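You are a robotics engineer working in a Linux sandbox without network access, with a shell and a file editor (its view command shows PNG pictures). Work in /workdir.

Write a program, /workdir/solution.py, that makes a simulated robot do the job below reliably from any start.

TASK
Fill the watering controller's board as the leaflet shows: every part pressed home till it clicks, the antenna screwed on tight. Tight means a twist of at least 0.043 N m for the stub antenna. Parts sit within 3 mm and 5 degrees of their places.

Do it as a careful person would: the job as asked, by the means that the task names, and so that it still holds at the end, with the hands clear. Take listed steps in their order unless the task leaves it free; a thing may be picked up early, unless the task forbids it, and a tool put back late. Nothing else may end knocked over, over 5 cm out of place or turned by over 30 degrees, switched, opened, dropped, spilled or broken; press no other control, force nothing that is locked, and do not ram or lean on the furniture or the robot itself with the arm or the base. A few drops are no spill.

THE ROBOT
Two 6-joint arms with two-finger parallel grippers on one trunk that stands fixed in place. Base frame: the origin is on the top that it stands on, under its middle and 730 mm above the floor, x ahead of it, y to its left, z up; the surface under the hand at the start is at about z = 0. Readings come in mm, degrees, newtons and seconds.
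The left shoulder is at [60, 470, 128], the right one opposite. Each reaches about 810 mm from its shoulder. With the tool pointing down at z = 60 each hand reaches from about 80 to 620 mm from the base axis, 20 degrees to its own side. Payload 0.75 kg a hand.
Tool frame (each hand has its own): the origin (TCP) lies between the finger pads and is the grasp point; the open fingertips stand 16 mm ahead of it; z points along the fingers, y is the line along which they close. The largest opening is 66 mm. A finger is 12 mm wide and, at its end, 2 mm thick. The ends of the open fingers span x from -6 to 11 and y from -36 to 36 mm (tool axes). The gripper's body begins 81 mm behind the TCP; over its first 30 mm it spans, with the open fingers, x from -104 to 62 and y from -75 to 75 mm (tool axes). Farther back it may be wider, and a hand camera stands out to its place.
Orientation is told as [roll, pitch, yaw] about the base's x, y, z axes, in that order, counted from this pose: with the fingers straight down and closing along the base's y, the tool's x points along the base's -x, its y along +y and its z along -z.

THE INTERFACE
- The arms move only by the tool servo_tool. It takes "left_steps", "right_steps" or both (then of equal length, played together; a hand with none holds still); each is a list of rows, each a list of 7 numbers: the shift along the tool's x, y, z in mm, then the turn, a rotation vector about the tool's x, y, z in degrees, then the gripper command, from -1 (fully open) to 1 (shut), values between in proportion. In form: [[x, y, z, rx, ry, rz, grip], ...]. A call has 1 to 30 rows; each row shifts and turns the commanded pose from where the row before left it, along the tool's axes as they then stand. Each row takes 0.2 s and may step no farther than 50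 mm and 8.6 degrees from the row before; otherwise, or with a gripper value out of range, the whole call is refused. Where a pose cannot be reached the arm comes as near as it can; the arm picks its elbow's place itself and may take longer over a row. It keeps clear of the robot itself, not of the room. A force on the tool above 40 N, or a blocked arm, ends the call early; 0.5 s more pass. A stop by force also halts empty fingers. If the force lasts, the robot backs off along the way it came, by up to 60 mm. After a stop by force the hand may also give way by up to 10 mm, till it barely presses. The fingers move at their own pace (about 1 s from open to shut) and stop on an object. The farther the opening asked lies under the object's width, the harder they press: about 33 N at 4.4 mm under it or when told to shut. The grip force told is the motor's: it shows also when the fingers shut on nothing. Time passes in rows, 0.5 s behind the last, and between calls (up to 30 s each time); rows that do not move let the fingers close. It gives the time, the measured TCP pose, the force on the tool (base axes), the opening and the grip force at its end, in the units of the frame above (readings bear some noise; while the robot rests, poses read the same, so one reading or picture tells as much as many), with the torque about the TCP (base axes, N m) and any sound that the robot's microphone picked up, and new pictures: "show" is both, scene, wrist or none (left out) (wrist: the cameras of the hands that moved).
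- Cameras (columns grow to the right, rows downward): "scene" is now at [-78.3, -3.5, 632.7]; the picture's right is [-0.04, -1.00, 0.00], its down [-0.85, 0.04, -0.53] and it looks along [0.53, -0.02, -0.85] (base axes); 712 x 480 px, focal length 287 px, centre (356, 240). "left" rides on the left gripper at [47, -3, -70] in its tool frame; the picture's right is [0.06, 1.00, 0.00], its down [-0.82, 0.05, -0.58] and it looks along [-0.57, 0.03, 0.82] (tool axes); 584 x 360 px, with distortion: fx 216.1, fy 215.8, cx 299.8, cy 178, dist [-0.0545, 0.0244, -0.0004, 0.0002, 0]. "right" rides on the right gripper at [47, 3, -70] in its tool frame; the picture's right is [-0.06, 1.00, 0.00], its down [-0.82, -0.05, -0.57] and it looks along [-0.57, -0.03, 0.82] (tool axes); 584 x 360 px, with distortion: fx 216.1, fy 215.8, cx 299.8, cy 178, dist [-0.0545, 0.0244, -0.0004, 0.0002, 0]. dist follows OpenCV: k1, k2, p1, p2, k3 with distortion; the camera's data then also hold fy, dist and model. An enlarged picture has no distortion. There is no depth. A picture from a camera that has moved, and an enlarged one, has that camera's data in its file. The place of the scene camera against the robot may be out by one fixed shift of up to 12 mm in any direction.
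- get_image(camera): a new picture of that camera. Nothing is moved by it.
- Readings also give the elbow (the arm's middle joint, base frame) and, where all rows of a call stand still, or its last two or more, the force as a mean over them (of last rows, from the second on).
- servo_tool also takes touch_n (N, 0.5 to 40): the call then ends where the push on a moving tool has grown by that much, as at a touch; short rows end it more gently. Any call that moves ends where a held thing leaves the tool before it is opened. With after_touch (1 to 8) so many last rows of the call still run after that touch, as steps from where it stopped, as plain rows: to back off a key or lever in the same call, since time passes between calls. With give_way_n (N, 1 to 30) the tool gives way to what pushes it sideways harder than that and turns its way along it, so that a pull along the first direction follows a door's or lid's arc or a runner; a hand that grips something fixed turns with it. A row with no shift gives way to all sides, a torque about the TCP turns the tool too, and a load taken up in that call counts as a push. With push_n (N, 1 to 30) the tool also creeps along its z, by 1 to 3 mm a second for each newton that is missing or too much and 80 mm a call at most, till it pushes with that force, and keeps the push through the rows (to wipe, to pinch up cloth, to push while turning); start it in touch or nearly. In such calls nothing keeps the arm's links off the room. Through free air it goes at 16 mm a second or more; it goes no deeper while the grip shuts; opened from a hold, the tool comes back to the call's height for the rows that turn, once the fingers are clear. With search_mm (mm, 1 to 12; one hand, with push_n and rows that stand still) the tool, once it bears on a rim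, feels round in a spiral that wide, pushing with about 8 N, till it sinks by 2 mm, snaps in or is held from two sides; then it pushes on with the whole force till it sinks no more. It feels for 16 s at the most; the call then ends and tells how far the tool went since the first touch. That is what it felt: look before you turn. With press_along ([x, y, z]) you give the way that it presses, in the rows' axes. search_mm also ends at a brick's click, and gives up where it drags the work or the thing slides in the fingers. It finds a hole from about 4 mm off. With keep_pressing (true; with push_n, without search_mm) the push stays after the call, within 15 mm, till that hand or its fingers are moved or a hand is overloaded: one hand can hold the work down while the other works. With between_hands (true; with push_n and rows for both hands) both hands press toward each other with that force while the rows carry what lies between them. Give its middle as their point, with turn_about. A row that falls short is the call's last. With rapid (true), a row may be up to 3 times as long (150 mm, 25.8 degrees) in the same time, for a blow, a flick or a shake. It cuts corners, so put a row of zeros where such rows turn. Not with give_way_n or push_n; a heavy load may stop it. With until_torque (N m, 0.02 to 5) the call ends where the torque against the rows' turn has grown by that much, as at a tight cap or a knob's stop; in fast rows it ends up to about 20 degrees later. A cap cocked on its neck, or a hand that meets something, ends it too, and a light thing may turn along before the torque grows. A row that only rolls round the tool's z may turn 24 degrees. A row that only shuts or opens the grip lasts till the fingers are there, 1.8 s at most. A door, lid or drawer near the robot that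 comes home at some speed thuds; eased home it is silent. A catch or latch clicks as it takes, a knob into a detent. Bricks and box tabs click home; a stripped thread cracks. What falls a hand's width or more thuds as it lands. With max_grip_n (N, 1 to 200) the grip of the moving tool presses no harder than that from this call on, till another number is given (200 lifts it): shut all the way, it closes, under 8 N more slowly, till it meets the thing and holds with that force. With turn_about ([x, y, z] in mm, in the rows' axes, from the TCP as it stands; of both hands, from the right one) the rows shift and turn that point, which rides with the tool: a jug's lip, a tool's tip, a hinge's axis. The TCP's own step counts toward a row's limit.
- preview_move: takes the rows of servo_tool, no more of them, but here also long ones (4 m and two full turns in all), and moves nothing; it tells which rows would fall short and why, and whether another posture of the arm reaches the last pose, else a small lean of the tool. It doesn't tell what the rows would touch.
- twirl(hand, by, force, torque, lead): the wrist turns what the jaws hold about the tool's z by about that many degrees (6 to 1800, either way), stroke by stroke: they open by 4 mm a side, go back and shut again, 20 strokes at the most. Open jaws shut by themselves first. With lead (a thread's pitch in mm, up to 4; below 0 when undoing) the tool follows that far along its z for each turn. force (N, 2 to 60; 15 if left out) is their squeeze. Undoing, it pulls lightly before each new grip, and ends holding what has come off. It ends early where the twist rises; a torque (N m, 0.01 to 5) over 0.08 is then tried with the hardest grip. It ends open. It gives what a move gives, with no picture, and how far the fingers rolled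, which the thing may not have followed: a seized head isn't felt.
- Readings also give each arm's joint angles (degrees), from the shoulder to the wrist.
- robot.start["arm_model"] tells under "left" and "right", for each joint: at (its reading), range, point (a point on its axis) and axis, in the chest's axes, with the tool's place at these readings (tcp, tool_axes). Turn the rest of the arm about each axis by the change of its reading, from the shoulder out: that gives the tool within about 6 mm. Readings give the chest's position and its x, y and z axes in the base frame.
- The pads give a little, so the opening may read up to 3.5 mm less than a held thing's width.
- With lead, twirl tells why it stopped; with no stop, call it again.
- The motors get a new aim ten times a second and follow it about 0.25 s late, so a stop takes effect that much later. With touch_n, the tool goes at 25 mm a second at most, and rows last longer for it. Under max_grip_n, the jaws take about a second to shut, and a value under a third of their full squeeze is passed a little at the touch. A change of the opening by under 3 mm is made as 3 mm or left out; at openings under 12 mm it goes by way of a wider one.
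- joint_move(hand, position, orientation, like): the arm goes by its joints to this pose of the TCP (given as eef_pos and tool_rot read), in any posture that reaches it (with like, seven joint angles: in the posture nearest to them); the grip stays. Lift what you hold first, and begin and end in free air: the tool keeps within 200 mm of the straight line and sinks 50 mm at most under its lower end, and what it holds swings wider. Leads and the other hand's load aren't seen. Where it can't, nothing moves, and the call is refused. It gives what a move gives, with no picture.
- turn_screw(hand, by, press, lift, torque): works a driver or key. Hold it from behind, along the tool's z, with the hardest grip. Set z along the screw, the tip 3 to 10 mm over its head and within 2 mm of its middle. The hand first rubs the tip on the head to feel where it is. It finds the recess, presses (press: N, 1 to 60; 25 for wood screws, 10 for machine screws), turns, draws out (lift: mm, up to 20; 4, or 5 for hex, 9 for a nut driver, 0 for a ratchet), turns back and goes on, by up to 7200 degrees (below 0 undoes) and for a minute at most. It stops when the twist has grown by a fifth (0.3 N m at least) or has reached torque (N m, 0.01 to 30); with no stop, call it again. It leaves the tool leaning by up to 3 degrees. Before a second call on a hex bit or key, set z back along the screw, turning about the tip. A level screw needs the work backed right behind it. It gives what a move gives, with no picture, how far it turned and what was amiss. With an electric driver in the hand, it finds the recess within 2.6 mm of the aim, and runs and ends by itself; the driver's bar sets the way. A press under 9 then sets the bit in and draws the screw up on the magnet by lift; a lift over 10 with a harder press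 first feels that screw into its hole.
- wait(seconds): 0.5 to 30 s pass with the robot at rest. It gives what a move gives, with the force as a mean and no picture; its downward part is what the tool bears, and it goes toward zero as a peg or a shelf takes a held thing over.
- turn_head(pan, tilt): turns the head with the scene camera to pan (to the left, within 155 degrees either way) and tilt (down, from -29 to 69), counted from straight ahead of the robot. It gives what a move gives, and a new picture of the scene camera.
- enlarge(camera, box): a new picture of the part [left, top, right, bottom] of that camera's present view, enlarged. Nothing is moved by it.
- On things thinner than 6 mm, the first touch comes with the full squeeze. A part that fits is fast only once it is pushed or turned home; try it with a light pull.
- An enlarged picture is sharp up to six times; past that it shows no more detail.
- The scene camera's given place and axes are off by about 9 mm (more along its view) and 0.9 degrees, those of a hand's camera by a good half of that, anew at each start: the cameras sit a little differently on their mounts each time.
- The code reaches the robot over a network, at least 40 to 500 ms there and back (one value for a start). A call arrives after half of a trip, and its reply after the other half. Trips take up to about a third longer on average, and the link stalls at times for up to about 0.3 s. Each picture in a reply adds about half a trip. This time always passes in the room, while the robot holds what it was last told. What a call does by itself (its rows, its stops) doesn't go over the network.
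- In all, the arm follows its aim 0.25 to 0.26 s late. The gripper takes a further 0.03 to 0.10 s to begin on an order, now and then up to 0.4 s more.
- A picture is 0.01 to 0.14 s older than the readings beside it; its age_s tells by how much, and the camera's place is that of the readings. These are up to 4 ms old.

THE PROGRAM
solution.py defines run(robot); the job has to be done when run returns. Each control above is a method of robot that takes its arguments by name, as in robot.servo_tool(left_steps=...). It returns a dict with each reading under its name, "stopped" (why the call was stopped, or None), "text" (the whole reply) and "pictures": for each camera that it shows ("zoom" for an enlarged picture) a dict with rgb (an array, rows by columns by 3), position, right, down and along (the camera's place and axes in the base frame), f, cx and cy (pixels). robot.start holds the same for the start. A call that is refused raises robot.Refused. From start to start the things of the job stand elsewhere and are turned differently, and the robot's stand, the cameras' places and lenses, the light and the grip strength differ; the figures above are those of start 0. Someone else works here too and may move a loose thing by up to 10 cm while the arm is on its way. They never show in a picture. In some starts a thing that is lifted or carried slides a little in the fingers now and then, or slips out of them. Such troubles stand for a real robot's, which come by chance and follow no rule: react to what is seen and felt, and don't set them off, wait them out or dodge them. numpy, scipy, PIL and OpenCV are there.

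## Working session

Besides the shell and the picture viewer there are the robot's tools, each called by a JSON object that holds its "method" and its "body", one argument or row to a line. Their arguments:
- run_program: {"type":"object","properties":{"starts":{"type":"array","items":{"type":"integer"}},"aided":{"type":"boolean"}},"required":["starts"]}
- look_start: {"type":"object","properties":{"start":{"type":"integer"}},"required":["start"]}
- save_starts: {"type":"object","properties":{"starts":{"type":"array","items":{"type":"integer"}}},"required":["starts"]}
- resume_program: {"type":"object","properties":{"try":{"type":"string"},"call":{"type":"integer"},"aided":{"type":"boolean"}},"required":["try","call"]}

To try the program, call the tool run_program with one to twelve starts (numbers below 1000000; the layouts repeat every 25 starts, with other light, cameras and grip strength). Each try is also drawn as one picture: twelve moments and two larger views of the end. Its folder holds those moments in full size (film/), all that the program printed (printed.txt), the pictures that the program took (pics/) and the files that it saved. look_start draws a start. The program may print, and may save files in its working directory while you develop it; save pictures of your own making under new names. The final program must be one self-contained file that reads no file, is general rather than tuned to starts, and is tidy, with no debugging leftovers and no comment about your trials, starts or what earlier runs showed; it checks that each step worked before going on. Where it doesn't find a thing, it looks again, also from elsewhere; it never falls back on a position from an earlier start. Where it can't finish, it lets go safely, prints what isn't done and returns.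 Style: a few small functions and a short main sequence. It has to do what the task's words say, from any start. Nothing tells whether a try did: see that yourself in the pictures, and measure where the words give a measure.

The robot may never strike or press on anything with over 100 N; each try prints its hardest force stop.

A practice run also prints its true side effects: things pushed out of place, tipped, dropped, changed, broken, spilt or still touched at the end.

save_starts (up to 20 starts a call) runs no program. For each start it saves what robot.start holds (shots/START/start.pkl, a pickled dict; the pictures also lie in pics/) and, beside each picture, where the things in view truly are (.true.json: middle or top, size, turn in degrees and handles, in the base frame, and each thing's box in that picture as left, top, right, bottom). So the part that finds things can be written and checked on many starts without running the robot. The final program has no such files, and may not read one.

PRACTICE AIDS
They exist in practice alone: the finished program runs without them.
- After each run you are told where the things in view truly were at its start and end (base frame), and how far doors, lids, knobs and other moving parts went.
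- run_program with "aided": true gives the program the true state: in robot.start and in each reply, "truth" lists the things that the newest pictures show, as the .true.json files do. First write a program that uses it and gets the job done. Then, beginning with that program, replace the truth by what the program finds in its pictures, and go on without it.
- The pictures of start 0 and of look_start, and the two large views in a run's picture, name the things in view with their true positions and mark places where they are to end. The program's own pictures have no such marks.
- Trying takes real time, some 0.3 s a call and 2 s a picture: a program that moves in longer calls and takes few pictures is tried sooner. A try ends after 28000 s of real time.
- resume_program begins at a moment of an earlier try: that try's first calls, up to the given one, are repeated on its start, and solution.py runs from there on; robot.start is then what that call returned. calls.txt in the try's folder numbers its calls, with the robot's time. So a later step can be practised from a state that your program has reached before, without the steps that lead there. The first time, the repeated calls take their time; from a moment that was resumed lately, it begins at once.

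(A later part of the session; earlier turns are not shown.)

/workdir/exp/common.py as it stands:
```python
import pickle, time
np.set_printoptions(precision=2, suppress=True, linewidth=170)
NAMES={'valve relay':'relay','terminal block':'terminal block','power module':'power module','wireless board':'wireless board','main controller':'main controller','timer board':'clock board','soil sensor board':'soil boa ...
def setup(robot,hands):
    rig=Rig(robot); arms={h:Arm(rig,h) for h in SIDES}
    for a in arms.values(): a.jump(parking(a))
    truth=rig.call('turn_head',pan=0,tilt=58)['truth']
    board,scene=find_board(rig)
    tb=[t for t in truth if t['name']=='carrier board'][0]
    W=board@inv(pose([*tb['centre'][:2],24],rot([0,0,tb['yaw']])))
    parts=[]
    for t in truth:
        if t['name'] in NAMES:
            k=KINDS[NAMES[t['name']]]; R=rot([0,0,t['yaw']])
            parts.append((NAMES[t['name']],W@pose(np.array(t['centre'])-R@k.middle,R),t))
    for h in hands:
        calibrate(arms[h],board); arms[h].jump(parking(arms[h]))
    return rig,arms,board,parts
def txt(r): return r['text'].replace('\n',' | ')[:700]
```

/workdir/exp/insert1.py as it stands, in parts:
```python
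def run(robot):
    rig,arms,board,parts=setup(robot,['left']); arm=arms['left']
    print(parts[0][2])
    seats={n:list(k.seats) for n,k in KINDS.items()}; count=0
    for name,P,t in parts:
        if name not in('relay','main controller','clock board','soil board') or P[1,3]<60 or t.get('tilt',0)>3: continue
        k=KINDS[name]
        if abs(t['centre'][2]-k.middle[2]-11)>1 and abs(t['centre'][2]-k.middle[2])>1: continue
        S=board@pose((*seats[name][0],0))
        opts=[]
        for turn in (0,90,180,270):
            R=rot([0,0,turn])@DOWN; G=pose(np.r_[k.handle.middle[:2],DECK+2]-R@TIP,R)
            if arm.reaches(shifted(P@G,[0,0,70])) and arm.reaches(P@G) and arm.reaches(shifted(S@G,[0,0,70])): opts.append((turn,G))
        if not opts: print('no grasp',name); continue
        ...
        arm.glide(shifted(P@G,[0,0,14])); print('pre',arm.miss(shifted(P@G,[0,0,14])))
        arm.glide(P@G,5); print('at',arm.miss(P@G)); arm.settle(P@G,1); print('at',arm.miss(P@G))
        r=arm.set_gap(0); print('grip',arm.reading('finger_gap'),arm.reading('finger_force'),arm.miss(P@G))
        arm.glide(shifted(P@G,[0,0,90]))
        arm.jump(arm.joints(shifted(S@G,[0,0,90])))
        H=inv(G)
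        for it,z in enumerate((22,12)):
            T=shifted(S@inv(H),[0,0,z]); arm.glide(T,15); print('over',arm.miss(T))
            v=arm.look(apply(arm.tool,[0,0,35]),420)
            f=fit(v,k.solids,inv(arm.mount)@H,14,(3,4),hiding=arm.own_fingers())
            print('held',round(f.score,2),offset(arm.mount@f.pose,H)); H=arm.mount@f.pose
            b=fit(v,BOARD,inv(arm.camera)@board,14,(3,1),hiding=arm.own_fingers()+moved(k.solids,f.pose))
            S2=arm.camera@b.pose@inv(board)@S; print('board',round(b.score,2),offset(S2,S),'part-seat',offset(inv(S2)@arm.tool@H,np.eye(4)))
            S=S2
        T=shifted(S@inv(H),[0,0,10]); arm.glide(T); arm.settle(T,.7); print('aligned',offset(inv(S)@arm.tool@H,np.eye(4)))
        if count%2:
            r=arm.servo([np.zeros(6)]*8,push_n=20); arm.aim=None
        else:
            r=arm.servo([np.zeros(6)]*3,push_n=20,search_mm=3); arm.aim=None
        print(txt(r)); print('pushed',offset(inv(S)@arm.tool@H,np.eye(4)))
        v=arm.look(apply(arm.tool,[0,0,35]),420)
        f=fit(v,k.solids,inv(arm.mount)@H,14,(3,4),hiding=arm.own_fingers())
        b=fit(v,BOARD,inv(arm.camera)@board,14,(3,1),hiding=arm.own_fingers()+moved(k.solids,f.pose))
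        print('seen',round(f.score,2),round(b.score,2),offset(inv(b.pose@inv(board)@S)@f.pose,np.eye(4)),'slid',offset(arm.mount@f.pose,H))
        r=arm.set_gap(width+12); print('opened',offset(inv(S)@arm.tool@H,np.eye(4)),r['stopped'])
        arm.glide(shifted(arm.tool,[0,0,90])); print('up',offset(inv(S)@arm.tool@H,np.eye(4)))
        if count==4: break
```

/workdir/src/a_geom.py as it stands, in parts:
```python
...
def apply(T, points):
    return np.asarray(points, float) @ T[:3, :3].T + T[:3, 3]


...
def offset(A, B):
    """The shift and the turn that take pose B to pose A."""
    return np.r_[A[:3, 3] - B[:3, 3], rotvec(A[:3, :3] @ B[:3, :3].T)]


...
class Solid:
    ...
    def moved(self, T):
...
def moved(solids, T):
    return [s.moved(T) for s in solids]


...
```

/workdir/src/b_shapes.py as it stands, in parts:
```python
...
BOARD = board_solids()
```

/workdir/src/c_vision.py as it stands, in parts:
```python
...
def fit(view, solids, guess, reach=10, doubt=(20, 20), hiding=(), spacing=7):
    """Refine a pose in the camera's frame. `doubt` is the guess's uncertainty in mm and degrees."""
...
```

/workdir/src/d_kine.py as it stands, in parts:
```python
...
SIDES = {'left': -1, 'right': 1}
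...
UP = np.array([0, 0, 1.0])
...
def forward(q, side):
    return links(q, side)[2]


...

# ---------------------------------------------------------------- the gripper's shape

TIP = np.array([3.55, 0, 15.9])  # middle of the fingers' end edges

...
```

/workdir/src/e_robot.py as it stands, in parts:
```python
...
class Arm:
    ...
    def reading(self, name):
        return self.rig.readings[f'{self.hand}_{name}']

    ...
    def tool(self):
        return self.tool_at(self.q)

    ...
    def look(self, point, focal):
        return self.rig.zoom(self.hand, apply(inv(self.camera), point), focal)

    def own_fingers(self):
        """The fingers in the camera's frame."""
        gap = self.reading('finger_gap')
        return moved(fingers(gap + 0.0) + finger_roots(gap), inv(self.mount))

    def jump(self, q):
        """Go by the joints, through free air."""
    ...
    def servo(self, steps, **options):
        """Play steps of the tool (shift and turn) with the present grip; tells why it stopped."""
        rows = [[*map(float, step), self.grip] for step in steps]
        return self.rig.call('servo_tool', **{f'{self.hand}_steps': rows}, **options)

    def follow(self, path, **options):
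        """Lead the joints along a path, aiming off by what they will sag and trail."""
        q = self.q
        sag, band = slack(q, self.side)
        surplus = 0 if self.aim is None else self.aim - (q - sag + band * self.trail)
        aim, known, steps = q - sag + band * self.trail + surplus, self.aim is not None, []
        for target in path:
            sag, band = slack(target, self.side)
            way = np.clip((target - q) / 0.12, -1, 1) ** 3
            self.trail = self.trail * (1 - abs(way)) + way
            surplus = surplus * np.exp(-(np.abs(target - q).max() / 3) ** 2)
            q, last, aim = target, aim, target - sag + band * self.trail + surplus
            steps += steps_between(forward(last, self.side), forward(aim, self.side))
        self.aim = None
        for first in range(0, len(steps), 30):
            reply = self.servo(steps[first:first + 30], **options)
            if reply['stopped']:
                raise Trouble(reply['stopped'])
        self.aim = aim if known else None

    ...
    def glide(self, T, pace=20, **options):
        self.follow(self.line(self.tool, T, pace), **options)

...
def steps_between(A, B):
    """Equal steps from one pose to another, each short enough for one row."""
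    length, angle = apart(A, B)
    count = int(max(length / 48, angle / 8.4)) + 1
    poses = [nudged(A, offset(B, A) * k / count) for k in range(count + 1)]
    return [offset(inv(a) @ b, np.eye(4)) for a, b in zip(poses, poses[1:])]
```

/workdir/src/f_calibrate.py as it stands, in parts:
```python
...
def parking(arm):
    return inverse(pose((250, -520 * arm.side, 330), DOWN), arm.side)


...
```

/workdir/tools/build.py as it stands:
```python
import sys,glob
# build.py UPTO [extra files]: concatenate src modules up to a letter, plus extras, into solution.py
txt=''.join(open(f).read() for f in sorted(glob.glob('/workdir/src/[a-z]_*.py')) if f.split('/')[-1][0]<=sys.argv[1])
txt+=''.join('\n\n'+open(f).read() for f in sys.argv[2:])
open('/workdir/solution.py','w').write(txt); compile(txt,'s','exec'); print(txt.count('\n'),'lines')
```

{"method": "run_program", "body": {
  "starts": [1],
  "aided": true
}}

```text
start 1: the program ran to its end; ended at 91 s after 62 calls; force stops 3, the hardest at 49 N; side effects: none; picture: runs/011_start1/film.png
truly, at the start (base frame, mm): carrier board middle [278.0, -15.0, 26.0], turned -90.0 degrees; valve relay middle [339.0, 161.0, 23.0], turned -100.0 degrees; terminal block middle [420.0, -197.0, 17.0], turned 122.0 degrees; valve relay middle [291.0, 233.0, 23.0], turned 127.0 degrees; terminal block middle [466.0, -5.0, 17.0], turned 16.0 degrees; valve relay middle [302.0, 328.0, 23.0], turned 145.0 degrees; terminal block middle [411.0, -86.0, 17.0], turned -114.0 degrees; valve relay middle [433.0, 145.0, 23.0], turned -133.0 degrees; terminal block middle [452.0, -126.0, 17.0], turned -139.0 degrees; power module middle [462.0, -218.0, 23.0], turned 5.0 degrees; wireless board middle [131.0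, -24.0, 9.0], turned -139.0 degrees; main controller middle [127.0, 159.0, 10.0], turned 123.0 degrees; timer board middle [189.0, 380.0, 20.0], turned 93.0 degrees; soil sensor board middle [180.0, 267.0, 21.0], turned -32.0 degrees; display module middle [116.0, -168.0, 8.0], turned -169.0 degrees; alarm buzzer middle [246.0, -207.0, 21.0], turned 96.0 degrees
truly, at the end (base frame, mm): carrier board middle [279.0, -15.0, 26.0], turned -90.0 degrees; valve relay middle [339.0, 161.0, 23.0], turned -100.0 degrees; terminal block middle [420.0, -197.0, 17.0], turned 122.0 degrees; valve relay middle [291.0, 233.0, 23.0], turned 127.0 degrees; terminal block middle [466.0, -5.0, 17.0], turned 16.0 degrees; valve relay middle [302.0, 328.0, 23.0], turned 145.0 degrees; terminal block middle [411.0, -86.0, 17.0], turned -114.0 degrees; valve relay middle [433.0, 145.0, 23.0], turned -133.0 degrees; terminal block middle [452.0, -126.0, 17.0], turned -139.0 degrees; power module middle [462.0, -218.0, 23.0], turned 5.0 degrees; wireless board middle [131.0, -24.0, 9.0], turned -139.0 degrees; main controller middle [127.0, 159.0, 10.0], turned 123.0 degrees; timer board middle [189.0, 380.0, 20.0], turned 93.0 degrees; soil sensor board middle [180.0, 267.0, 21.0], turned -32.0 degrees; display module middle [116.0, -168.0, 8.0], turned -169.0 degrees; alarm buzzer middle [246.0, -207.0, 21.0], turned 96.0 degrees
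 (left hand): the force on the tool passed its limit at 42 N (the readings are from after the stop); the commanded pose is now the measured one
pose [ 57.  18. 109.  34.  31. 124.] d [ 0.    0.12  0.1  -0.1   0.07  0.  ] trail [ 0.55  1.    1.    1.   -1.   -1.  ]
0 [-0.03  0.01 -0.12  0.    0.09 -0.05] [-0.17 -0.99 -0.5  -0.59  0.42  0.94] [-0.69  3.59  9.23] [ 0.16  0.13 -0.15] None
4 [-0.06 -0.13 -0.08 -0.28 -0.09 -0.25] [-0.2  -1.53 -0.69  0.4  -0.18  0.09] [ 1.2   1.64 15.66] [ 0.19  0.11 -0.23] None
8 [-0.02 -0.13 -0.16 -0.18 -0.26 -0.26] [-0.11 -2.02 -1.09  0.42 -0.57  0.42] [ 0.83  0.1  16.08] [-0.08  0.12  0.05] None
12 [-0.01 -0.12 -0.17 -0.08 -0.26 -0.25] [-0.09 -2.49 -1.57  0.61 -0.77  0.64] [-0.9   0.49 16.98] [-0.4  -0.27  0.2 ] None
16 [-0.03 -0.1  -0.3   0.03 -0.34 -0.5 ] [-0.09 -2.92 -2.07  0.85 -0.92  0.55] [-1.04 -0.39 20.71] [-0.51 -0.3   0.27] None
20 [-0.12 -0.11 -0.29  0.03 -0.42 -0.55] [-0.06 -3.43 -2.43  1.2  -1.28  0.54] [ 2.03 -4.87 26.89] [-0.44 -0.44  0.23] None
24 [-0.15 -0.1  -0.4   0.04 -0.5  -0.8 ] [-0.08 -3.88 -2.86  1.67 -1.51  0.21] [ 2.2  -5.52 30.52] [-0.61 -0.34  0.3 ] None
time: 89.9
left_eef_pos: [269.6, 40.3, 42.5]
left_tool_rot: [1.9, 30.8, 92.3]
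left_force: [1.9, -4.3, 29.7]
left_mean force: [2.2, -5.52, 30.52]
left_ft_torque: [-0.61, -0.34, 0.3]
left_finger_gap: 0.2
left_finger_force: 0.3
left_joint angles: [57.1, 18.2, 0.0, 108.7, 33.9, 31.2, 123.0]
left_elbow: [142.0, 344.0, 394.0]
right_eef_pos: [247.8, -519.9, 329.7]
right_tool_rot: [0.1, 0.3, 0.0]
right_force: [-0.5, -0.1, -0.6]
right_mean force: [0.2, 0.04, 0.22]
right_ft_torque: [0.01, 0.02, -0.03]
right_finger_gap: 65.9
right_finger_force: 0.0
right_joint angles: [-14.9, -27.3, 0.0, 96.3, 0.0, 111.4, -15.0]
right_elbow: [-22.1, -448.1, 422.1]
left joints allow a turn about the tool's z of: [290.0, -50.0]
chest position: [0.1, 0.1, 127.9]
chest axes: [[1.0, 0.0, 0.0003], [0.0, 1.0, 0.0], [-0.0003, 0.0, 1.0]]
head pan, tilt: [0.0, 58.0]
stops so far: 3, the hardest at 49 N
['stopped', 'text', 'time', 'left_eef_pos', 'left_tool_rot', 'left_force', 'left_mean force', 'left_ft_torque', 'left_finger_gap', 'left_finger_force', 'left_joint angles', 'left_elbow', 'right_eef_pos', 'right_tool_rot', 'right_force', 'right_mean force', 'right_ft_torque', 'right_finger_gap', 'right_finger_force', 'right_joint angles', 'right_elbow', "left joints allow a turn about the tool's z of", 'chest position', 'chest axes', 'head pan, tilt', 'stops so far', 'truth', 'pictures']
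```

```bash
cd /workdir; sed -n 8,45p runs/011_start1/printed.txt | cut -c1-200
```

```text
pose [61. 25. 91.  2. 64. 62.] d [ 0.    0.11  0.08 -0.02 -0.01 -0.  ] trail [ 0.23  1.    1.    0.34 -1.    1.  ]
0 [0. 0. 0. 0. 0. 0.] [ 0.06 -0.79 -0.6   0.02  0.67 -0.14] [-1.55  2.19  7.31] [ 0.    0.11 -0.02] None
4 [0. 0. 0. 0. 0. 0.] [ 0.06 -1.23 -0.91  0.08  0.69 -0.14] [ 0.41 -2.02 14.  ] [ 0.31  0.18 -0.04] None
8 [ 0.01 -0.06  0.   -0.2  -0.1  -0.  ] [ 0.06 -1.81 -1.01  0.15  0.4  -0.14] [ 0.76 -2.06 17.82] [ 0.09  0.09 -0.05] None
12 [-0.09 -0.06 -0.1  -0.2  -0.1  -0.  ] [ 0.07 -2.26 -1.31  0.22  0.4  -0.13] [ 2.09 -3.81 23.95] [ 0.23  0.37 -0.04] None
16 [-0.09 -0.06 -0.1  -0.2  -0.1  -0.  ] [ 0.07 -2.7  -1.63  0.28  0.42 -0.13] [-1.73  3.25 26.1 ] [-0.25  0.09 -0.01] None
20 [-0.09 -0.16 -0.1  -0.2  -0.1  -0.  ] [ 0.07 -3.13 -1.97  0.35  0.45 -0.13] [ 0.87 -1.57 31.08] [ 0.08  0.17 -0.07] None
24 [ 0.01  0.14  0.1  -0.2  -0.1  -0.  ] [ 0.04 -3.63 -2.24  0.41  0.48 -0.16] [ 3.97 -8.65 38.3 ] [-0.16 -0.1   0.01] stopped in row 3 (left hand): the force on the tool passed its limit at 41 N (the
pose [ 78.  21. 106. -43.  55. -74.] d [ 0.    0.11  0.08  0.2  -0.04  0.  ] trail [ 0.89  1.    1.   -1.   -1.    1.  ]
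0 [ 0.1 -0.1 -0.1  0.   0.  -0. ] [ 0.14 -1.6  -0.15 -0.35  0.7  -0.49] [-3.17  5.72 14.25] [ 0.34 -0.02  0.22] None
4 [ 0.2  -0.31 -0.18 -0.25 -0.1   0.22] [ 0.17 -2.   -0.43 -1.31  0.81 -0.01] [-2.73  3.25 21.44] [ 0.36 -0.02  0.22] None
8 [ 0.19 -0.3  -0.2  -0.25 -0.    0.22] [ 0.13 -2.44 -0.77 -1.97  0.96 -0.14] [-2.95  3.74 25.39] [ 0.5  -0.36  0.05] None
12 [ 0.17 -0.73 -0.2  -0.41 -0.01  0.21] [ 0.13 -2.88 -1.06 -2.82  0.99 -0.01] [-2.9  -0.71 32.97] [ 0.52 -0.35  0.14] None
16 [ 0.11 -0.49 -0.32 -0.51  0.48  0.26] [-0.08 -3.44 -1.39 -3.    0.97 -0.53] [-2.53  3.5  38.5 ] [ 0.27 -0.39 -0.11] None
20 [ 0.52 -0.28 -0.02 -0.6   0.48  0.4 ] [-0.14 -3.9  -1.71 -3.78  1.15 -0.44] [-1.52  1.56 41.13] [-0.02  0.08  0.1 ] stopped in row 3 (left hand): the force on the tool passed its limit at 49 N (the
pose [ 67.  49.  55. -11. 109. 158.] d [ 0.    0.11  0.05  0.08 -0.15  0.  ] trail [-0.79  1.    1.    0.17 -1.    1.  ]
0 [ 0.06 -0.01 -0.08  0.   -0.16 -0.12] [-0.04 -0.77 -0.82  0.15  0.42 -0.17] [ 1.53 -4.09  6.63] [0.06 0.14 0.01] None
4 [-0.05 -0.01 -0.09 -0.   -0.16 -0.02] [-0.05 -1.2  -1.05 -0.1   1.04 -0.08] [-1.28  2.04 12.16] [-0.06  0.04 -0.05] None
8 [-0.02 -0.11 -0.18  0.   -0.24 -0.08] [-0.01 -1.65 -1.24 -0.48  1.58 -0.08] [ 2.55 -7.19 20.2 ] [0.34 0.2  0.04] None
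12 [-0.02 -0.11 -0.18  0.   -0.24 -0.08] [-0.01 -2.09 -1.45 -0.78  2.17 -0.08] [ 1.13 -4.11 26.25] [0.47 0.02 0.04] None
16 [-0.01 -0.14 -0.28 -0.1  -0.24 -0.18] [-0.   -2.63 -1.51 -1.09  2.58 -0.15] [ 0.9  -4.55 33.86] [ 0.58 -0.08 -0.02] None
20 [ 0.09  0.02 -0.11 -0.3  -0.25 -0.09] [-0.06 -3.27 -1.46 -1.29  2.93 -0.07] [ 1.01 -4.89 39.75] [-0.14 -0.04  0.01] stopped in row 3 (left hand): the force on the tool passed its limit at 42 N (the
pose [ 57.  18. 109.  34.  31. 124.] d [ 0.    0.12  0.1  -0.1   0.07  0.  ] trail [ 0.55  1.    1.    1.   -1.   -1.  ]
0 [-0.03  0.01 -0.12  0.    0.09 -0.05] [-0.17 -0.99 -0.5  -0.59  0.42  0.94] [-0.69  3.59  9.23] [ 0.16  0.13 -0.15] None
4 [-0.06 -0.13 -0.08 -0.28 -0.09 -0.25] [-0.2  -1.53 -0.69  0.4  -0.18  0.09] [ 1.2   1.64 15.66] [ 0.19  0.11 -0.23] None
8 [-0.02 -0.13 -0.16 -0.18 -0.26 -0.26] [-0.11 -2.02 -1.09  0.42 -0.57  0.42] [ 0.83  0.1  16.08] [-0.08  0.12  0.05] None
12 [-0.01 -0.12 -0.17 -0.08 -0.26 -0.25] [-0.09 -2.49 -1.57  0.61 -0.77  0.64] [-0.9   0.49 16.98] [-0.4  -0.27  0.2 ] None
16 [-0.03 -0.1  -0.3   0.03 -0.34 -0.5 ] [-0.09 -2.92 -2.07  0.85 -0.92  0.55] [-1.04 -0.39 20.71] [-0.51 -0.3   0.27] None
20 [-0.12 -0.11 -0.29  0.03 -0.42 -0.55] [-0.06 -3.43 -2.43  1.2  -1.28  0.54] [ 2.03 -4.87 26.89] [-0.44 -0.44  0.23] None
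24 [-0.15 -0.1  -0.4   0.04 -0.5  -0.8 ] [-0.08 -3.88 -2.86  1.67 -1.51  0.21] [ 2.2  -5.52 30.52] [-0.61 -0.34  0.3 ] None
time: 89.9
left_eef_pos: [269.6, 40.3, 42.5]
left_tool_rot: [1.9, 30.8, 92.3]
left_force: [1.9, -4.3, 29.7]
left_mean force: [2.2, -5.52, 30.52]
left_ft_torque: [-0.61, -0.34, 0.3]
left_finger_gap: 0.2
left_finger_force: 0.3
```

```bash
cd /workdir; python - <<'E'
s=open('/workdir/src/d_kine.py').read()
s=s.replace('''

# ---------------------------------------------------------------- the gripper's shape''','''

def yielding(q, side, point, force):
    """How far the joints' aims must lead for the tool to press with `force` at a point of its own."""
    here = apply(forward(q, side), point)
    levers = np.array([apply(forward(q + 0.01 * axis, side), point) - here for axis in np.eye(6)])
    return levers @ force / np.radians(0.01) / 1000 * [0.6, 0.2, 0.24, 1.8, 1.1, 4]


# ---------------------------------------------------------------- the gripper's shape''')
open('/workdir/src/d_kine.py','w').write(s)
s=open('/workdir/src/e_robot.py').read()
s=s.replace('''    def follow(self, path, **options):
        """Lead the joints along a path, aiming off by what they will sag and trail."""
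''','''    def follow(self, path, **options):
        """Lead the joints along a path, aiming off by what they will sag and trail."""
''')
open('/workdir/src/e_robot.py','w').write(s)
s=open('/workdir/exp/common.py').read()
s=s.replace("def txt(r): return r['text'].replace('\\n',' | ')[:700]","""def txt(r): return ' | '.join(l for l in r['text'].split('\\n') if not l.startswith(('left_','right_','left joints','right joints','chest','head','time','stops so','truth')))[:400]""")
open('/workdir/exp/common.py','w').write(s)
s=open('/workdir/exp/insert1.py').read()
a=s.index("        if count%2:"); b=s.index("        v=arm.look(apply(arm.tool,[0,0,35]),420)\n        f=fit(v,k.solids,inv(arm.mount)@H,14,(3,4),hiding=arm.own_fingers())\n        b=fit(v,BOARD,inv(arm.camera)@board,14,(3,1),hiding=arm.own_fingers()+moved(k.solids,f.pose))\n        print('seen'")
s=s[:a]+'''        arm.glide(S@inv(H),3); print('down',offset(inv(S)@arm.tool@H,np.eye(4)),arm.reading('force'),txt(rig.readings))
        aim0=arm.aim.copy(); d=yielding(arm.q,arm.side,H[:3,3],-UP)
        for F in (4,8,12,16,20,24):
            aim=aim0+d*F
            r=arm.servo(steps_between(forward(arm.aim,arm.side),forward(aim,arm.side))+[np.zeros(6)]*2); arm.aim=aim
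            print(F,offset(inv(S)@arm.tool@H,np.eye(4)),np.array(arm.reading('mean force')),txt(r))
            if r['stopped']: arm.aim=None; break
            if 'click' in r['text']: break
        if arm.aim is not None: arm.servo(steps_between(forward(arm.aim,arm.side),forward(aim0,arm.side))); arm.aim=aim0
'''+s[b:]
s=s.replace("if count==4: break","if count==6: break").replace("rig,arms,board,parts=setup(robot,['left']); arm=arms['left']","h='left' if robot.start['left_eef_pos'][0]>0 else 'right'\n    rig,arms,board,parts=setup(robot,list(SIDES))")
s=s.replace("if name not in('relay','main controller','clock board','soil board') or P[1,3]<60 or t.get('tilt',0)>3: continue","if name=='terminal block' or t.get('tilt',0)>3 or (name=='relay' and len(seats[name])<3): continue\n        want='left' if P[1,3]>board[1,3] else 'right'\n        if want!=h: arms[h].jump(parking(arms[h])); h=want\n        arm=arms[h]").replace("        if count==6: break\n","")
open('/workdir/exp/insert1.py','w').write(s)
E
python tools/build.py f exp/common.py exp/insert1.py
```

```text
932 lines
```

{"method": "run_program", "body": {
  "starts": [3],
  "aided": true
}}

```text
start 3: the program ran to its end; ended at 347 s after 294 calls; force stops 0; side effects: none; picture: runs/012_start3/film.png
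truly, at the start (base frame, mm): carrier board middle [278.0, -15.0, 26.0], turned -90.0 degrees; valve relay middle [304.0, 177.0, 23.0], turned -95.0 degrees; terminal block middle [447.0, 15.0, 17.0], turned 136.0 degrees; valve relay middle [174.0, 241.0, 23.0], turned -27.0 degrees; terminal block middle [460.0, -22.0, 17.0], turned 136.0 degrees; valve relay middle [265.0, 300.0, 23.0], turned 32.0 degrees; terminal block middle [392.0, 195.0, 17.0], turned -9.0 degrees; valve relay middle [446.0, 150.0, 23.0], turned 20.0 degrees; terminal block middle [469.0, -98.0, 17.0], turned 35.0 degrees; power module middle [320.0, -220.0, 23.0], turned 38.0 degrees; wireless board middle [115.0, -219.0, 9.0], turned -136.0 degrees; main controller middle [118.0, 63.0, 9.0], turned 12.0 degrees; timer board middle [137.0, 326.0, 9.0], turned -13.0 degrees; soil sensor board middle [262.0, 373.0, 21.0], turned 60.0 degrees; display module middle [110.0, -299.0, 8.0], turned 20.0 degrees; alarm buzzer middle [269.0, -347.0, 21.0], turned -18.0 degrees
truly, at the end (base frame, mm): carrier board middle [278.0, -15.0, 26.0], turned -90.0 degrees; valve relay middle [304.0, 97.0, 36.0], turned -90.0 degrees; terminal block middle [447.0, 15.0, 17.0], turned 136.0 degrees; valve relay middle [304.0, 53.0, 36.0], turned -90.0 degrees; terminal block middle [460.0, -22.0, 17.0], turned 136.0 degrees; valve relay middle [265.0, 300.0, 23.0], turned 32.0 degrees; terminal block middle [392.0, 195.0, 17.0], turned -9.0 degrees; valve relay middle [446.0, 150.0, 23.0], turned 20.0 degrees; terminal block middle [469.0, -98.0, 17.0], turned 35.0 degrees; power module middle [304.0, -79.0, 35.0], turned -90.0 degrees; wireless board middle [302.0, -123.0, 33.0], turned -90.0 degrees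; main controller middle [232.0, 93.0, 33.0], turned -90.0 degrees; timer board middle [228.0, 45.0, 33.0], turned -90.0 degrees; soil sensor board middle [228.0, 2.0, 33.0], turned -90.0 degrees; display module middle [228.0, -51.0, 32.0], turned -90.0 degrees; alarm buzzer middle [251.0, -119.0, 34.0], turned -90.0 degrees
.55  0.51 -0.12  0.  ]
opened [ 0.27  0.85 -0.03  0.02 -0.02  0.01] None
up [ 0.02  1.59 90.08 -0.23 -0.16 -0.09]
== display 270 40.00000000000001
part 0.73 [-0.03  0.03  1.22  1.25  0.6   0.14]
pre [-0.93 -0.71  0.1 ]
at [-0.16 -0.68 -0.82]
at [-0.    0.01 -0.28]
grip 38.9 33.0 [0.21 2.06 1.18]
over [1.77 0.52 0.42]
held 0.54 [ 0.22  0.14  1.11 -0.67  2.18 -0.27]
board 0.74 [-0.15 -0.17  0.31  0.1   0.11 -0.  ] part-seat [-0.51  2.14 21.    2.44 -1.15  0.28]
over [-0.81 -0.48 -0.01]
held 0.58 [ 0.34 -0.08  0.63  0.38  1.6   0.17]
board 0.73 [ 0.06 -0.16  0.28  0.08 -0.02 -0.01] part-seat [ 0.2  -0.5  11.06  1.9   0.24 -0.27]
aligned [-0.77 -0.29 10.11 -0.42 -0.32  0.21]
down [-1.   -0.98  6.16  0.22  0.32 -0.48] [0.8, 2.0, 17.7] 
4 [-0.98 -0.81  5.86  0.33  0.51 -0.6 ] [-0.8  -2.07 17.34] 
8 [-0.3   0.43 -0.44  0.33  0.23 -0.02] [ 0.44 -0.72 13.7 ] 
12 [-0.3   0.43 -0.54  0.33  0.23 -0.02] [ 2.27  4.06 17.37] 
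16 [-0.45 -0.11 -2.33  0.23  0.14  0.08] [ 2.91  5.66 19.23] heard: snap
20 [-0.45 -0.41 -2.43  0.23  0.14  0.18] [ 3.16  5.58 23.35] 
24 [-0.43 -0.46 -2.45  0.33  0.13  0.18] [ 4.31  9.47 29.05] 
seen 0.57 0.79 [-0.38  0.92 -1.17  4.54  0.24 -0.23] slid [ 1.05 -0.   -1.63  0.15  4.23  0.44]
opened [-0.87 -0.8  -2.26  0.44  0.23  0.37] None
up [-1.94 -0.85 88.25  0.47  0.39  0.56]
== alarm 0 14.974499999999999
part 0.92 [-0.2  -0.46  0.16 -0.58 -0.4   0.21]
pre [-0.47  0.39  0.08]
at [-1.24 -0.41 -0.07]
at [ 1.62  1.85 -0.27]
grip 13.3 33.6 [2.58 2.19 0.42]
over [-0.  -0.4 -0.4]
held 0.88 [ 1.94 -0.02  0.24  0.57  1.12  0.29]
board 0.64 [-0.15 -0.28  0.2   0.04  0.08 -0.05] part-seat [-1.86  0.1  21.17 -0.54  1.14 -0.41]
over [ 0.04 -0.09 -0.11]
held 0.88 [ 0.01  0.04 -0.06 -0.27 -0.01 -0.42]
board 0.66 [-0.21 -0.04  0.29  0.15  0.08 -0.19] part-seat [ 0.06  0.28 11.64  0.46 -0.47  0.51]
aligned [-0.67  0.09 10.21 -0.11  0.06  0.27]
down [-0.28  0.04  1.55 -0.08  0.24  0.01] [0.0, 2.1, 9.3] 
4 [-0.72  0.25  1.38  0.03  0.53 -0.2 ] [ 1.66  4.51 14.73] 
8 [-0.72  0.25  1.38  0.03  0.53 -0.2 ] [-0.22  0.22 15.71] 
12 [-0.61  0.36  0.28  0.04  0.52 -0.21] [ 1.35  3.66 20.11] heard: snap
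16 [-0.61  0.36  0.28  0.04  0.52 -0.21] [ 1.14  2.76 23.35] 
20 [-0.61  0.36  0.18  0.04  0.52 -0.21] [ 1.53  3.79 25.63] 
24 [-0.66  0.29  0.09  0.04  0.62 -0.42] [ 3.15  6.12 29.19] 
seen 0.86 0.65 [-0.54  0.36  0.7  -0.21 -0.45 -0.35] slid [-0.19 -0.14 -0.47  0.33 -0.99 -0.02]
opened [-0.51  0.48  0.08  0.04  0.52 -0.41] None
up [-1.46  1.41 90.31  0.02  0.62 -0.6 ]
```

```bash
cd /workdir; grep -v "^over\|^at\|^pre\|^board\|sight" runs/012_start3/printed.txt | cut -c1-200
```

```text
{'name': 'valve relay', 'centre': [304.0, 177.0, 23.0], 'size': [26.0, 46.0, 24.0], 'yaw': -95.0, 'tilt': 0, 'foot_top_z': [11.0, 35.0]}
== relay 0 19.0
part 0.78 [-1.62  0.2   0.55 -0.02  0.24 -0.12]
grip 17.7 33.0 [-0.43 -0.1  -0.6 ]
held 0.9 [ 0.12  0.01 -0.75  0.04  0.18 -0.03]
held 0.87 [-0.04 -0.    0.16  0.05 -0.03 -0.  ]
aligned [ 0.29 -0.42 10.4  -0.18  0.23  0.1 ]
down [-0.29  0.63  1.65 -0.23 -0.56  0.05] [1.8, -2.1, 5.7] 
4 [-0.2   0.67  1.54 -0.13 -0.56  0.05] [ 2.46 -3.91 12.21] 
8 [-0.11  0.79  1.45 -0.12 -0.76  0.06] [ 2.11 -3.79 15.68] 
12 [-0.21  0.73  1.44 -0.02 -0.76  0.06] [-0.09 -0.44 17.83] 
16 [-0.22  0.73  1.34 -0.02 -0.76  0.06] [-1.88  2.83 20.34] 
20 [-0.22  0.74  0.34 -0.02 -0.76  0.06] [-0.3  -0.48 23.67] heard: snap
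24 [-0.12  0.74  0.34 -0.02 -0.76  0.06] [ 3.31 -4.56 29.74] 
seen 0.89 0.88 [-0.15  1.39  0.88  0.45  0.    0.23] slid [ 0.18  0.07 -0.21 -0.28  0.58 -0.08]
opened [-0.11  0.82  0.34 -0.03 -0.56  0.06] None
up [-0.65  0.14 91.17 -0.04 -0.62  0.16]
== relay 90 15.500000000000002
part 0.86 [-1.15 -0.19  0.93  0.04  0.27 -0.45]
grip 14.3 32.2 [-0.66  0.57 -0.64]
held 0.89 [ 0.52 -0.1  -0.95  0.35 -0.19 -0.26]
held 0.9 [-0.02 -0.04  0.09  0.04  0.24  0.18]
aligned [ 0.37  0.08 10.37 -0.15 -0.06 -0.12]
down [-0.01  0.07  1.5  -0.14 -0.25  0.02] [3.9, -5.8, 11.8] 
4 [ 0.03  0.12  1.49 -0.04 -0.35  0.03] [ 4.08 -5.59 14.23] 
8 [ 0.03  0.16  1.48  0.06 -0.35  0.03] [ 2.21 -2.66 16.  ] 
12 [ 0.07  0.07  1.39  0.07 -0.45  0.03] [ 0.78  0.06 19.5 ] 
16 [-0.03  0.21  0.77  0.16 -0.44  0.13] [-0.26  1.31 19.92] heard: snap
20 [ 0.02  0.21  0.76  0.16 -0.34  0.13] [-1.02  2.23 24.38] 
24 [ 0.02  0.21  0.76  0.16 -0.34  0.13] [-3.53  6.64 26.24] 
seen 0.88 0.75 [-0.08  0.77  0.93  0.43  0.2   0.03] slid [-0.02  0.1  -0.11 -0.39 -0.05  0.1 ]
opened [-0.07  0.27  0.68  0.06 -0.35  0.13] None
up [ 0.11  0.04 91.12  0.19 -0.49 -0.16]
== power module 270 16.000000000000004
part 0.84 [-0.55 -0.22  0.63 -0.34 -0.21 -0.15]
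grip 14.7 33.1 [-1.09  0.33 -0.61]
held 0.65 [-0.65 -0.11  0.01  0.47  0.22 -0.18]
held 0.65 [ 0.05  0.03 -0.08 -0.01  0.01 -0.05]
aligned [-0.51  0.   11.21  0.01  0.25 -0.04]
down [-0.71  0.4   6.89  0.54  0.63  0.12] [-1.9, -3.8, 14.0] 
4 [-0.61  0.4   6.89  0.54  0.63  0.12] [-2.8  -5.81 18.17] 
8 [-0.2   0.41 -0.19  0.14  0.23 -0.11] [ 0.28 -0.13 12.83] heard: snap
12 [-0.3   0.31 -0.19  0.13  0.23 -0.11] [ 2.98  3.53 18.4 ] 
16 [-0.34  0.37 -0.19  0.24  0.33 -0.11] [ 3.85  5.62 23.18] 
20 [-0.33  0.37 -0.29  0.24  0.33 -0.11] [ 4.66  6.65 27.06] 
24 [-0.33  0.37 -0.29  0.24  0.33 -0.11] [ 0.22 -1.05 28.63] 
seen 0.67 0.86 [-0.12  0.17 -0.18 -0.76  0.21  0.16] slid [-0.31 -0.02 -0.06  0.01 -0.87 -0.24]
opened [-0.3   0.41 -0.19  0.13  0.23 -0.11] None
up [-0.72  1.08 90.37  0.28  0.3  -0.22]
== wireless board 270 16.000000000000004
part 0.42 [-0.99  2.87 -1.45 12.67  2.13  1.33]
grip 24.8 33.2 [ 0.65 -0.81 -1.12]
held 0.5 [ 0.23  0.3  -1.87 -0.92  4.06  1.03]
held 0.46 [ 0.38 -0.22 -0.42  0.67  2.84 -0.4 ]
aligned [-1.88  0.28 10.5  -0.03  0.35 -0.09]
down [-0.28 -0.67  2.31 -0.01  0.33 -0.15] [-1.8, -1.7, 4.1] 
4 [-0.18 -0.2   0.21  0.1   0.42 -0.18] [-1.02 -0.62  5.59] 
8 [-0.18 -0.19 -0.19  0.1   0.43 -0.08] [-0.19  1.07  9.7 ] 
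12 [-0.28 -0.29 -0.19  0.1   0.42 -0.08] [ 2.3   3.7  12.25] 
16 [-0.16 -0.18 -1.79  0.1   0.43  0.01] [ 1.72  3.3  14.87] heard: snap
20 [-0.05 -0.08 -1.99  0.11  0.43  0.01] [ 6.    8.53 20.13] 
24 [-0.01 -0.09 -2.1   0.1   0.33  0.02] [-0.75  0.59 21.44] 
seen 0.53 0.72 [-0.15  2.44  0.98  0.56  1.6  -0.45] slid [ 1.97 -0.05 -3.34  1.32  0.42  0.41]
opened [ 1.3  -1.31 -2.09 -0.11  0.03  0.06] None
up [-1.07 -1.36 89.14 -0.18  0.16  0.26]
== main controller 180 22.000000000000004
part 0.82 [-0.99 -0.29  1.99  0.13  0.25  0.16]
grip 20.7 32.3 [ 0.19  1.53 -0.12]
held 0.65 [ 0.59  0.16  0.42 -0.83 -0.28 -0.08]
held 0.64 [ 0.02 -0.   -0.01  0.11 -0.04  0.02]
aligned [ 0.27 -0.31 10.35  0.03 -0.07  0.05]
down [ 0.55  0.46  7.5   0.36 -0.56 -0.23] [-0.8, 3.0, 20.3] 
4 [ 0.01  0.52  1.26  0.46 -0.35 -0.01] [ 2.26 -4.44 13.37] 
8 [ 0.12  0.52  1.16  0.45 -0.35  0.09] [ 0.19  0.15 14.77] 
12 [-0.04  0.72  0.14  0.45 -0.25  0.09] [ 1.55 -2.55 17.33] heard: snap
16 [-0.04  0.72  0.14  0.45 -0.25  0.09] [ 0.5   0.07 21.39] 
20 [-0.03  0.68  0.15  0.35 -0.25  0.09] [ 0.54 -0.92 25.35] 
24 [ 0.02  0.69  0.07  0.36 -0.35  0.1 ] [ 1.55 -2.14 29.98] 
seen 0.63 0.82 [-0.48  1.25  0.69 -0.71 -0.07  0.19] slid [-0.12  0.16 -0.52 -0.99 -0.19 -0.02]
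opened [-0.22 -1.46 -0.45  0.15 -0.06 -0.11] None
up [-1.66 -0.78 89.64  0.32 -0.11 -0.21]
== clock board 90 23.115
part 0.83 [-0.98 -0.4   1.22 -0.02 -0.03  0.05]
grip 21.4 32.8 [ 0.41 -0.75  0.88]
held 0.76 [-0.03  0.08  0.5  -0.03  0.55  0.08]
held 0.78 [-0.03 -0.02  0.04  0.07  0.08  0.04]
aligned [-0.14 -0.5   8.94  0.02  0.04  0.02]
down [-0.39 -0.    2.97  0.03 -0.16  0.05] [0.4, -1.2, 4.7] 
4 [-0.36 -0.03  1.18 -0.06 -0.06 -0.05] [ 0.33 -1.02  8.5 ] 
8 [-0.36 -0.03  1.18 -0.06 -0.06 -0.05] [ 0.94 -2.15 12.32] 
12 [-0.36  0.07  0.98 -0.06 -0.06 -0.04] [ 1.06 -2.84 17.18] 
16 [-0.32  0.24  0.27  0.04 -0.16 -0.04] [ 2.05 -5.54 20.08] heard: snap
20 [-0.32  0.19  0.29 -0.06 -0.16 -0.04] [ 0.06 -0.25 22.14] 
24 [-0.32  0.24  0.27  0.04 -0.16 -0.04] [ 1.07 -2.83 26.95] 
seen 0.78 0.77 [-0.59  0.81  0.13  0.01 -0.14 -0.06] slid [ 0.05 -0.02 -0.14  0.08  0.15  0.06]
opened [-0.33 -0.    0.09 -0.06 -0.16 -0.14] None
up [ 0.51 -0.26 90.43 -0.06 -0.2  -0.14]
== soil board 0 10.0
part 0.84 [-1.86  0.44  1.13  0.45  0.03 -0.36]
grip 8.7 32.7 [-0.11 -0.03  0.64]
held 0.84 [ 0.5   0.11  1.11 -0.28  0.34 -0.02]
held 0.83 [-0.02 -0.03  0.07  0.09  0.06  0.05]
aligned [-0.88 -0.01  9.37  0.02 -0.03 -0.12]
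down [ 0.03  0.49  1.98 -0.08  0.07 -0.1 ] [0.0, -0.8, 6.7] 
4 [ 0.08  0.54  1.77  0.02 -0.02  0.01] [ 0.99 -3.61 11.63] 
8 [ 0.08  0.84  1.57  0.02 -0.02  0.01] [ 2.47 -5.51 16.63] 
12 [-0.37  0.86  0.47  0.03 -0.12  0.02] [ 0.98 -4.02 19.21] heard: snap
16 [-0.34  0.93  0.36  0.14 -0.42 -0.07] [ 2.28 -7.08 24.36] 
20 [-0.25  0.94  0.36  0.14 -0.42 -0.17] [-1.18  1.67 25.4 ] 
24 [-0.23  0.92  0.36  0.14 -0.42  0.03] [-0.44  1.26 28.45] 
seen 0.79 0.71 [-0.8   1.13  0.76 -0.43 -0.02 -0.06] slid [ 0.08 -0.13 -0.55  0.51 -0.12  0.  ]
opened [ 0.27  0.85 -0.03  0.02 -0.02  0.01] None
up [ 0.02  1.59 90.08 -0.23 -0.16 -0.09]
== display 270 40.00000000000001
part 0.73 [-0.03  0.03  1.22  1.25  0.6   0.14]
grip 38.9 33.0 [0.21 2.06 1.18]
held 0.54 [ 0.22  0.14  1.11 -0.67  2.18 -0.27]
held 0.58 [ 0.34 -0.08  0.63  0.38  1.6   0.17]
aligned [-0.77 -0.29 10.11 -0.42 -0.32  0.21]
down [-1.   -0.98  6.16  0.22  0.32 -0.48] [0.8, 2.0, 17.7] 
4 [-0.98 -0.81  5.86  0.33  0.51 -0.6 ] [-0.8  -2.07 17.34] 
8 [-0.3   0.43 -0.44  0.33  0.23 -0.02] [ 0.44 -0.72 13.7 ] 
12 [-0.3   0.43 -0.54  0.33  0.23 -0.02] [ 2.27  4.06 17.37] 
16 [-0.45 -0.11 -2.33  0.23  0.14  0.08] [ 2.91  5.66 19.23] heard: snap
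20 [-0.45 -0.41 -2.43  0.23  0.14  0.18] [ 3.16  5.58 23.35] 
24 [-0.43 -0.46 -2.45  0.33  0.13  0.18] [ 4.31  9.47 29.05] 
seen 0.57 0.79 [-0.38  0.92 -1.17  4.54  0.24 -0.23] slid [ 1.05 -0.   -1.63  0.15  4.23  0.44]
opened [-0.87 -0.8  -2.26  0.44  0.23  0.37] None
up [-1.94 -0.85 88.25  0.47  0.39  0.56]
== alarm 0 14.974499999999999
part 0.92 [-0.2  -0.46  0.16 -0.58 -0.4   0.21]
grip 13.3 33.6 [2.58 2.19 0.42]
held 0.88 [ 1.94 -0.02  0.24  0.57  1.12  0.29]
held 0.88 [ 0.01  0.04 -0.06 -0.27 -0.01 -0.42]
aligned [-0.67  0.09 10.21 -0.11  0.06  0.27]
down [-0.28  0.04  1.55 -0.08  0.24  0.01] [0.0, 2.1, 9.3] 
4 [-0.72  0.25  1.38  0.03  0.53 -0.2 ] [ 1.66  4.51 14.73] 
8 [-0.72  0.25  1.38  0.03  0.53 -0.2 ] [-0.22  0.22 15.71] 
12 [-0.61  0.36  0.28  0.04  0.52 -0.21] [ 1.35  3.66 20.11] heard: snap
16 [-0.61  0.36  0.28  0.04  0.52 -0.21] [ 1.14  2.76 23.35] 
20 [-0.61  0.36  0.18  0.04  0.52 -0.21] [ 1.53  3.79 25.63] 
24 [-0.66  0.29  0.09  0.04  0.62 -0.42] [ 3.15  6.12 29.19] 
seen 0.86 0.65 [-0.54  0.36  0.7  -0.21 -0.45 -0.35] slid [-0.19 -0.14 -0.47  0.33 -0.99 -0.02]
opened [-0.51  0.48  0.08  0.04  0.52 -0.41] None
up [-1.46  1.41 90.31  0.02  0.62 -0.6 ]
```

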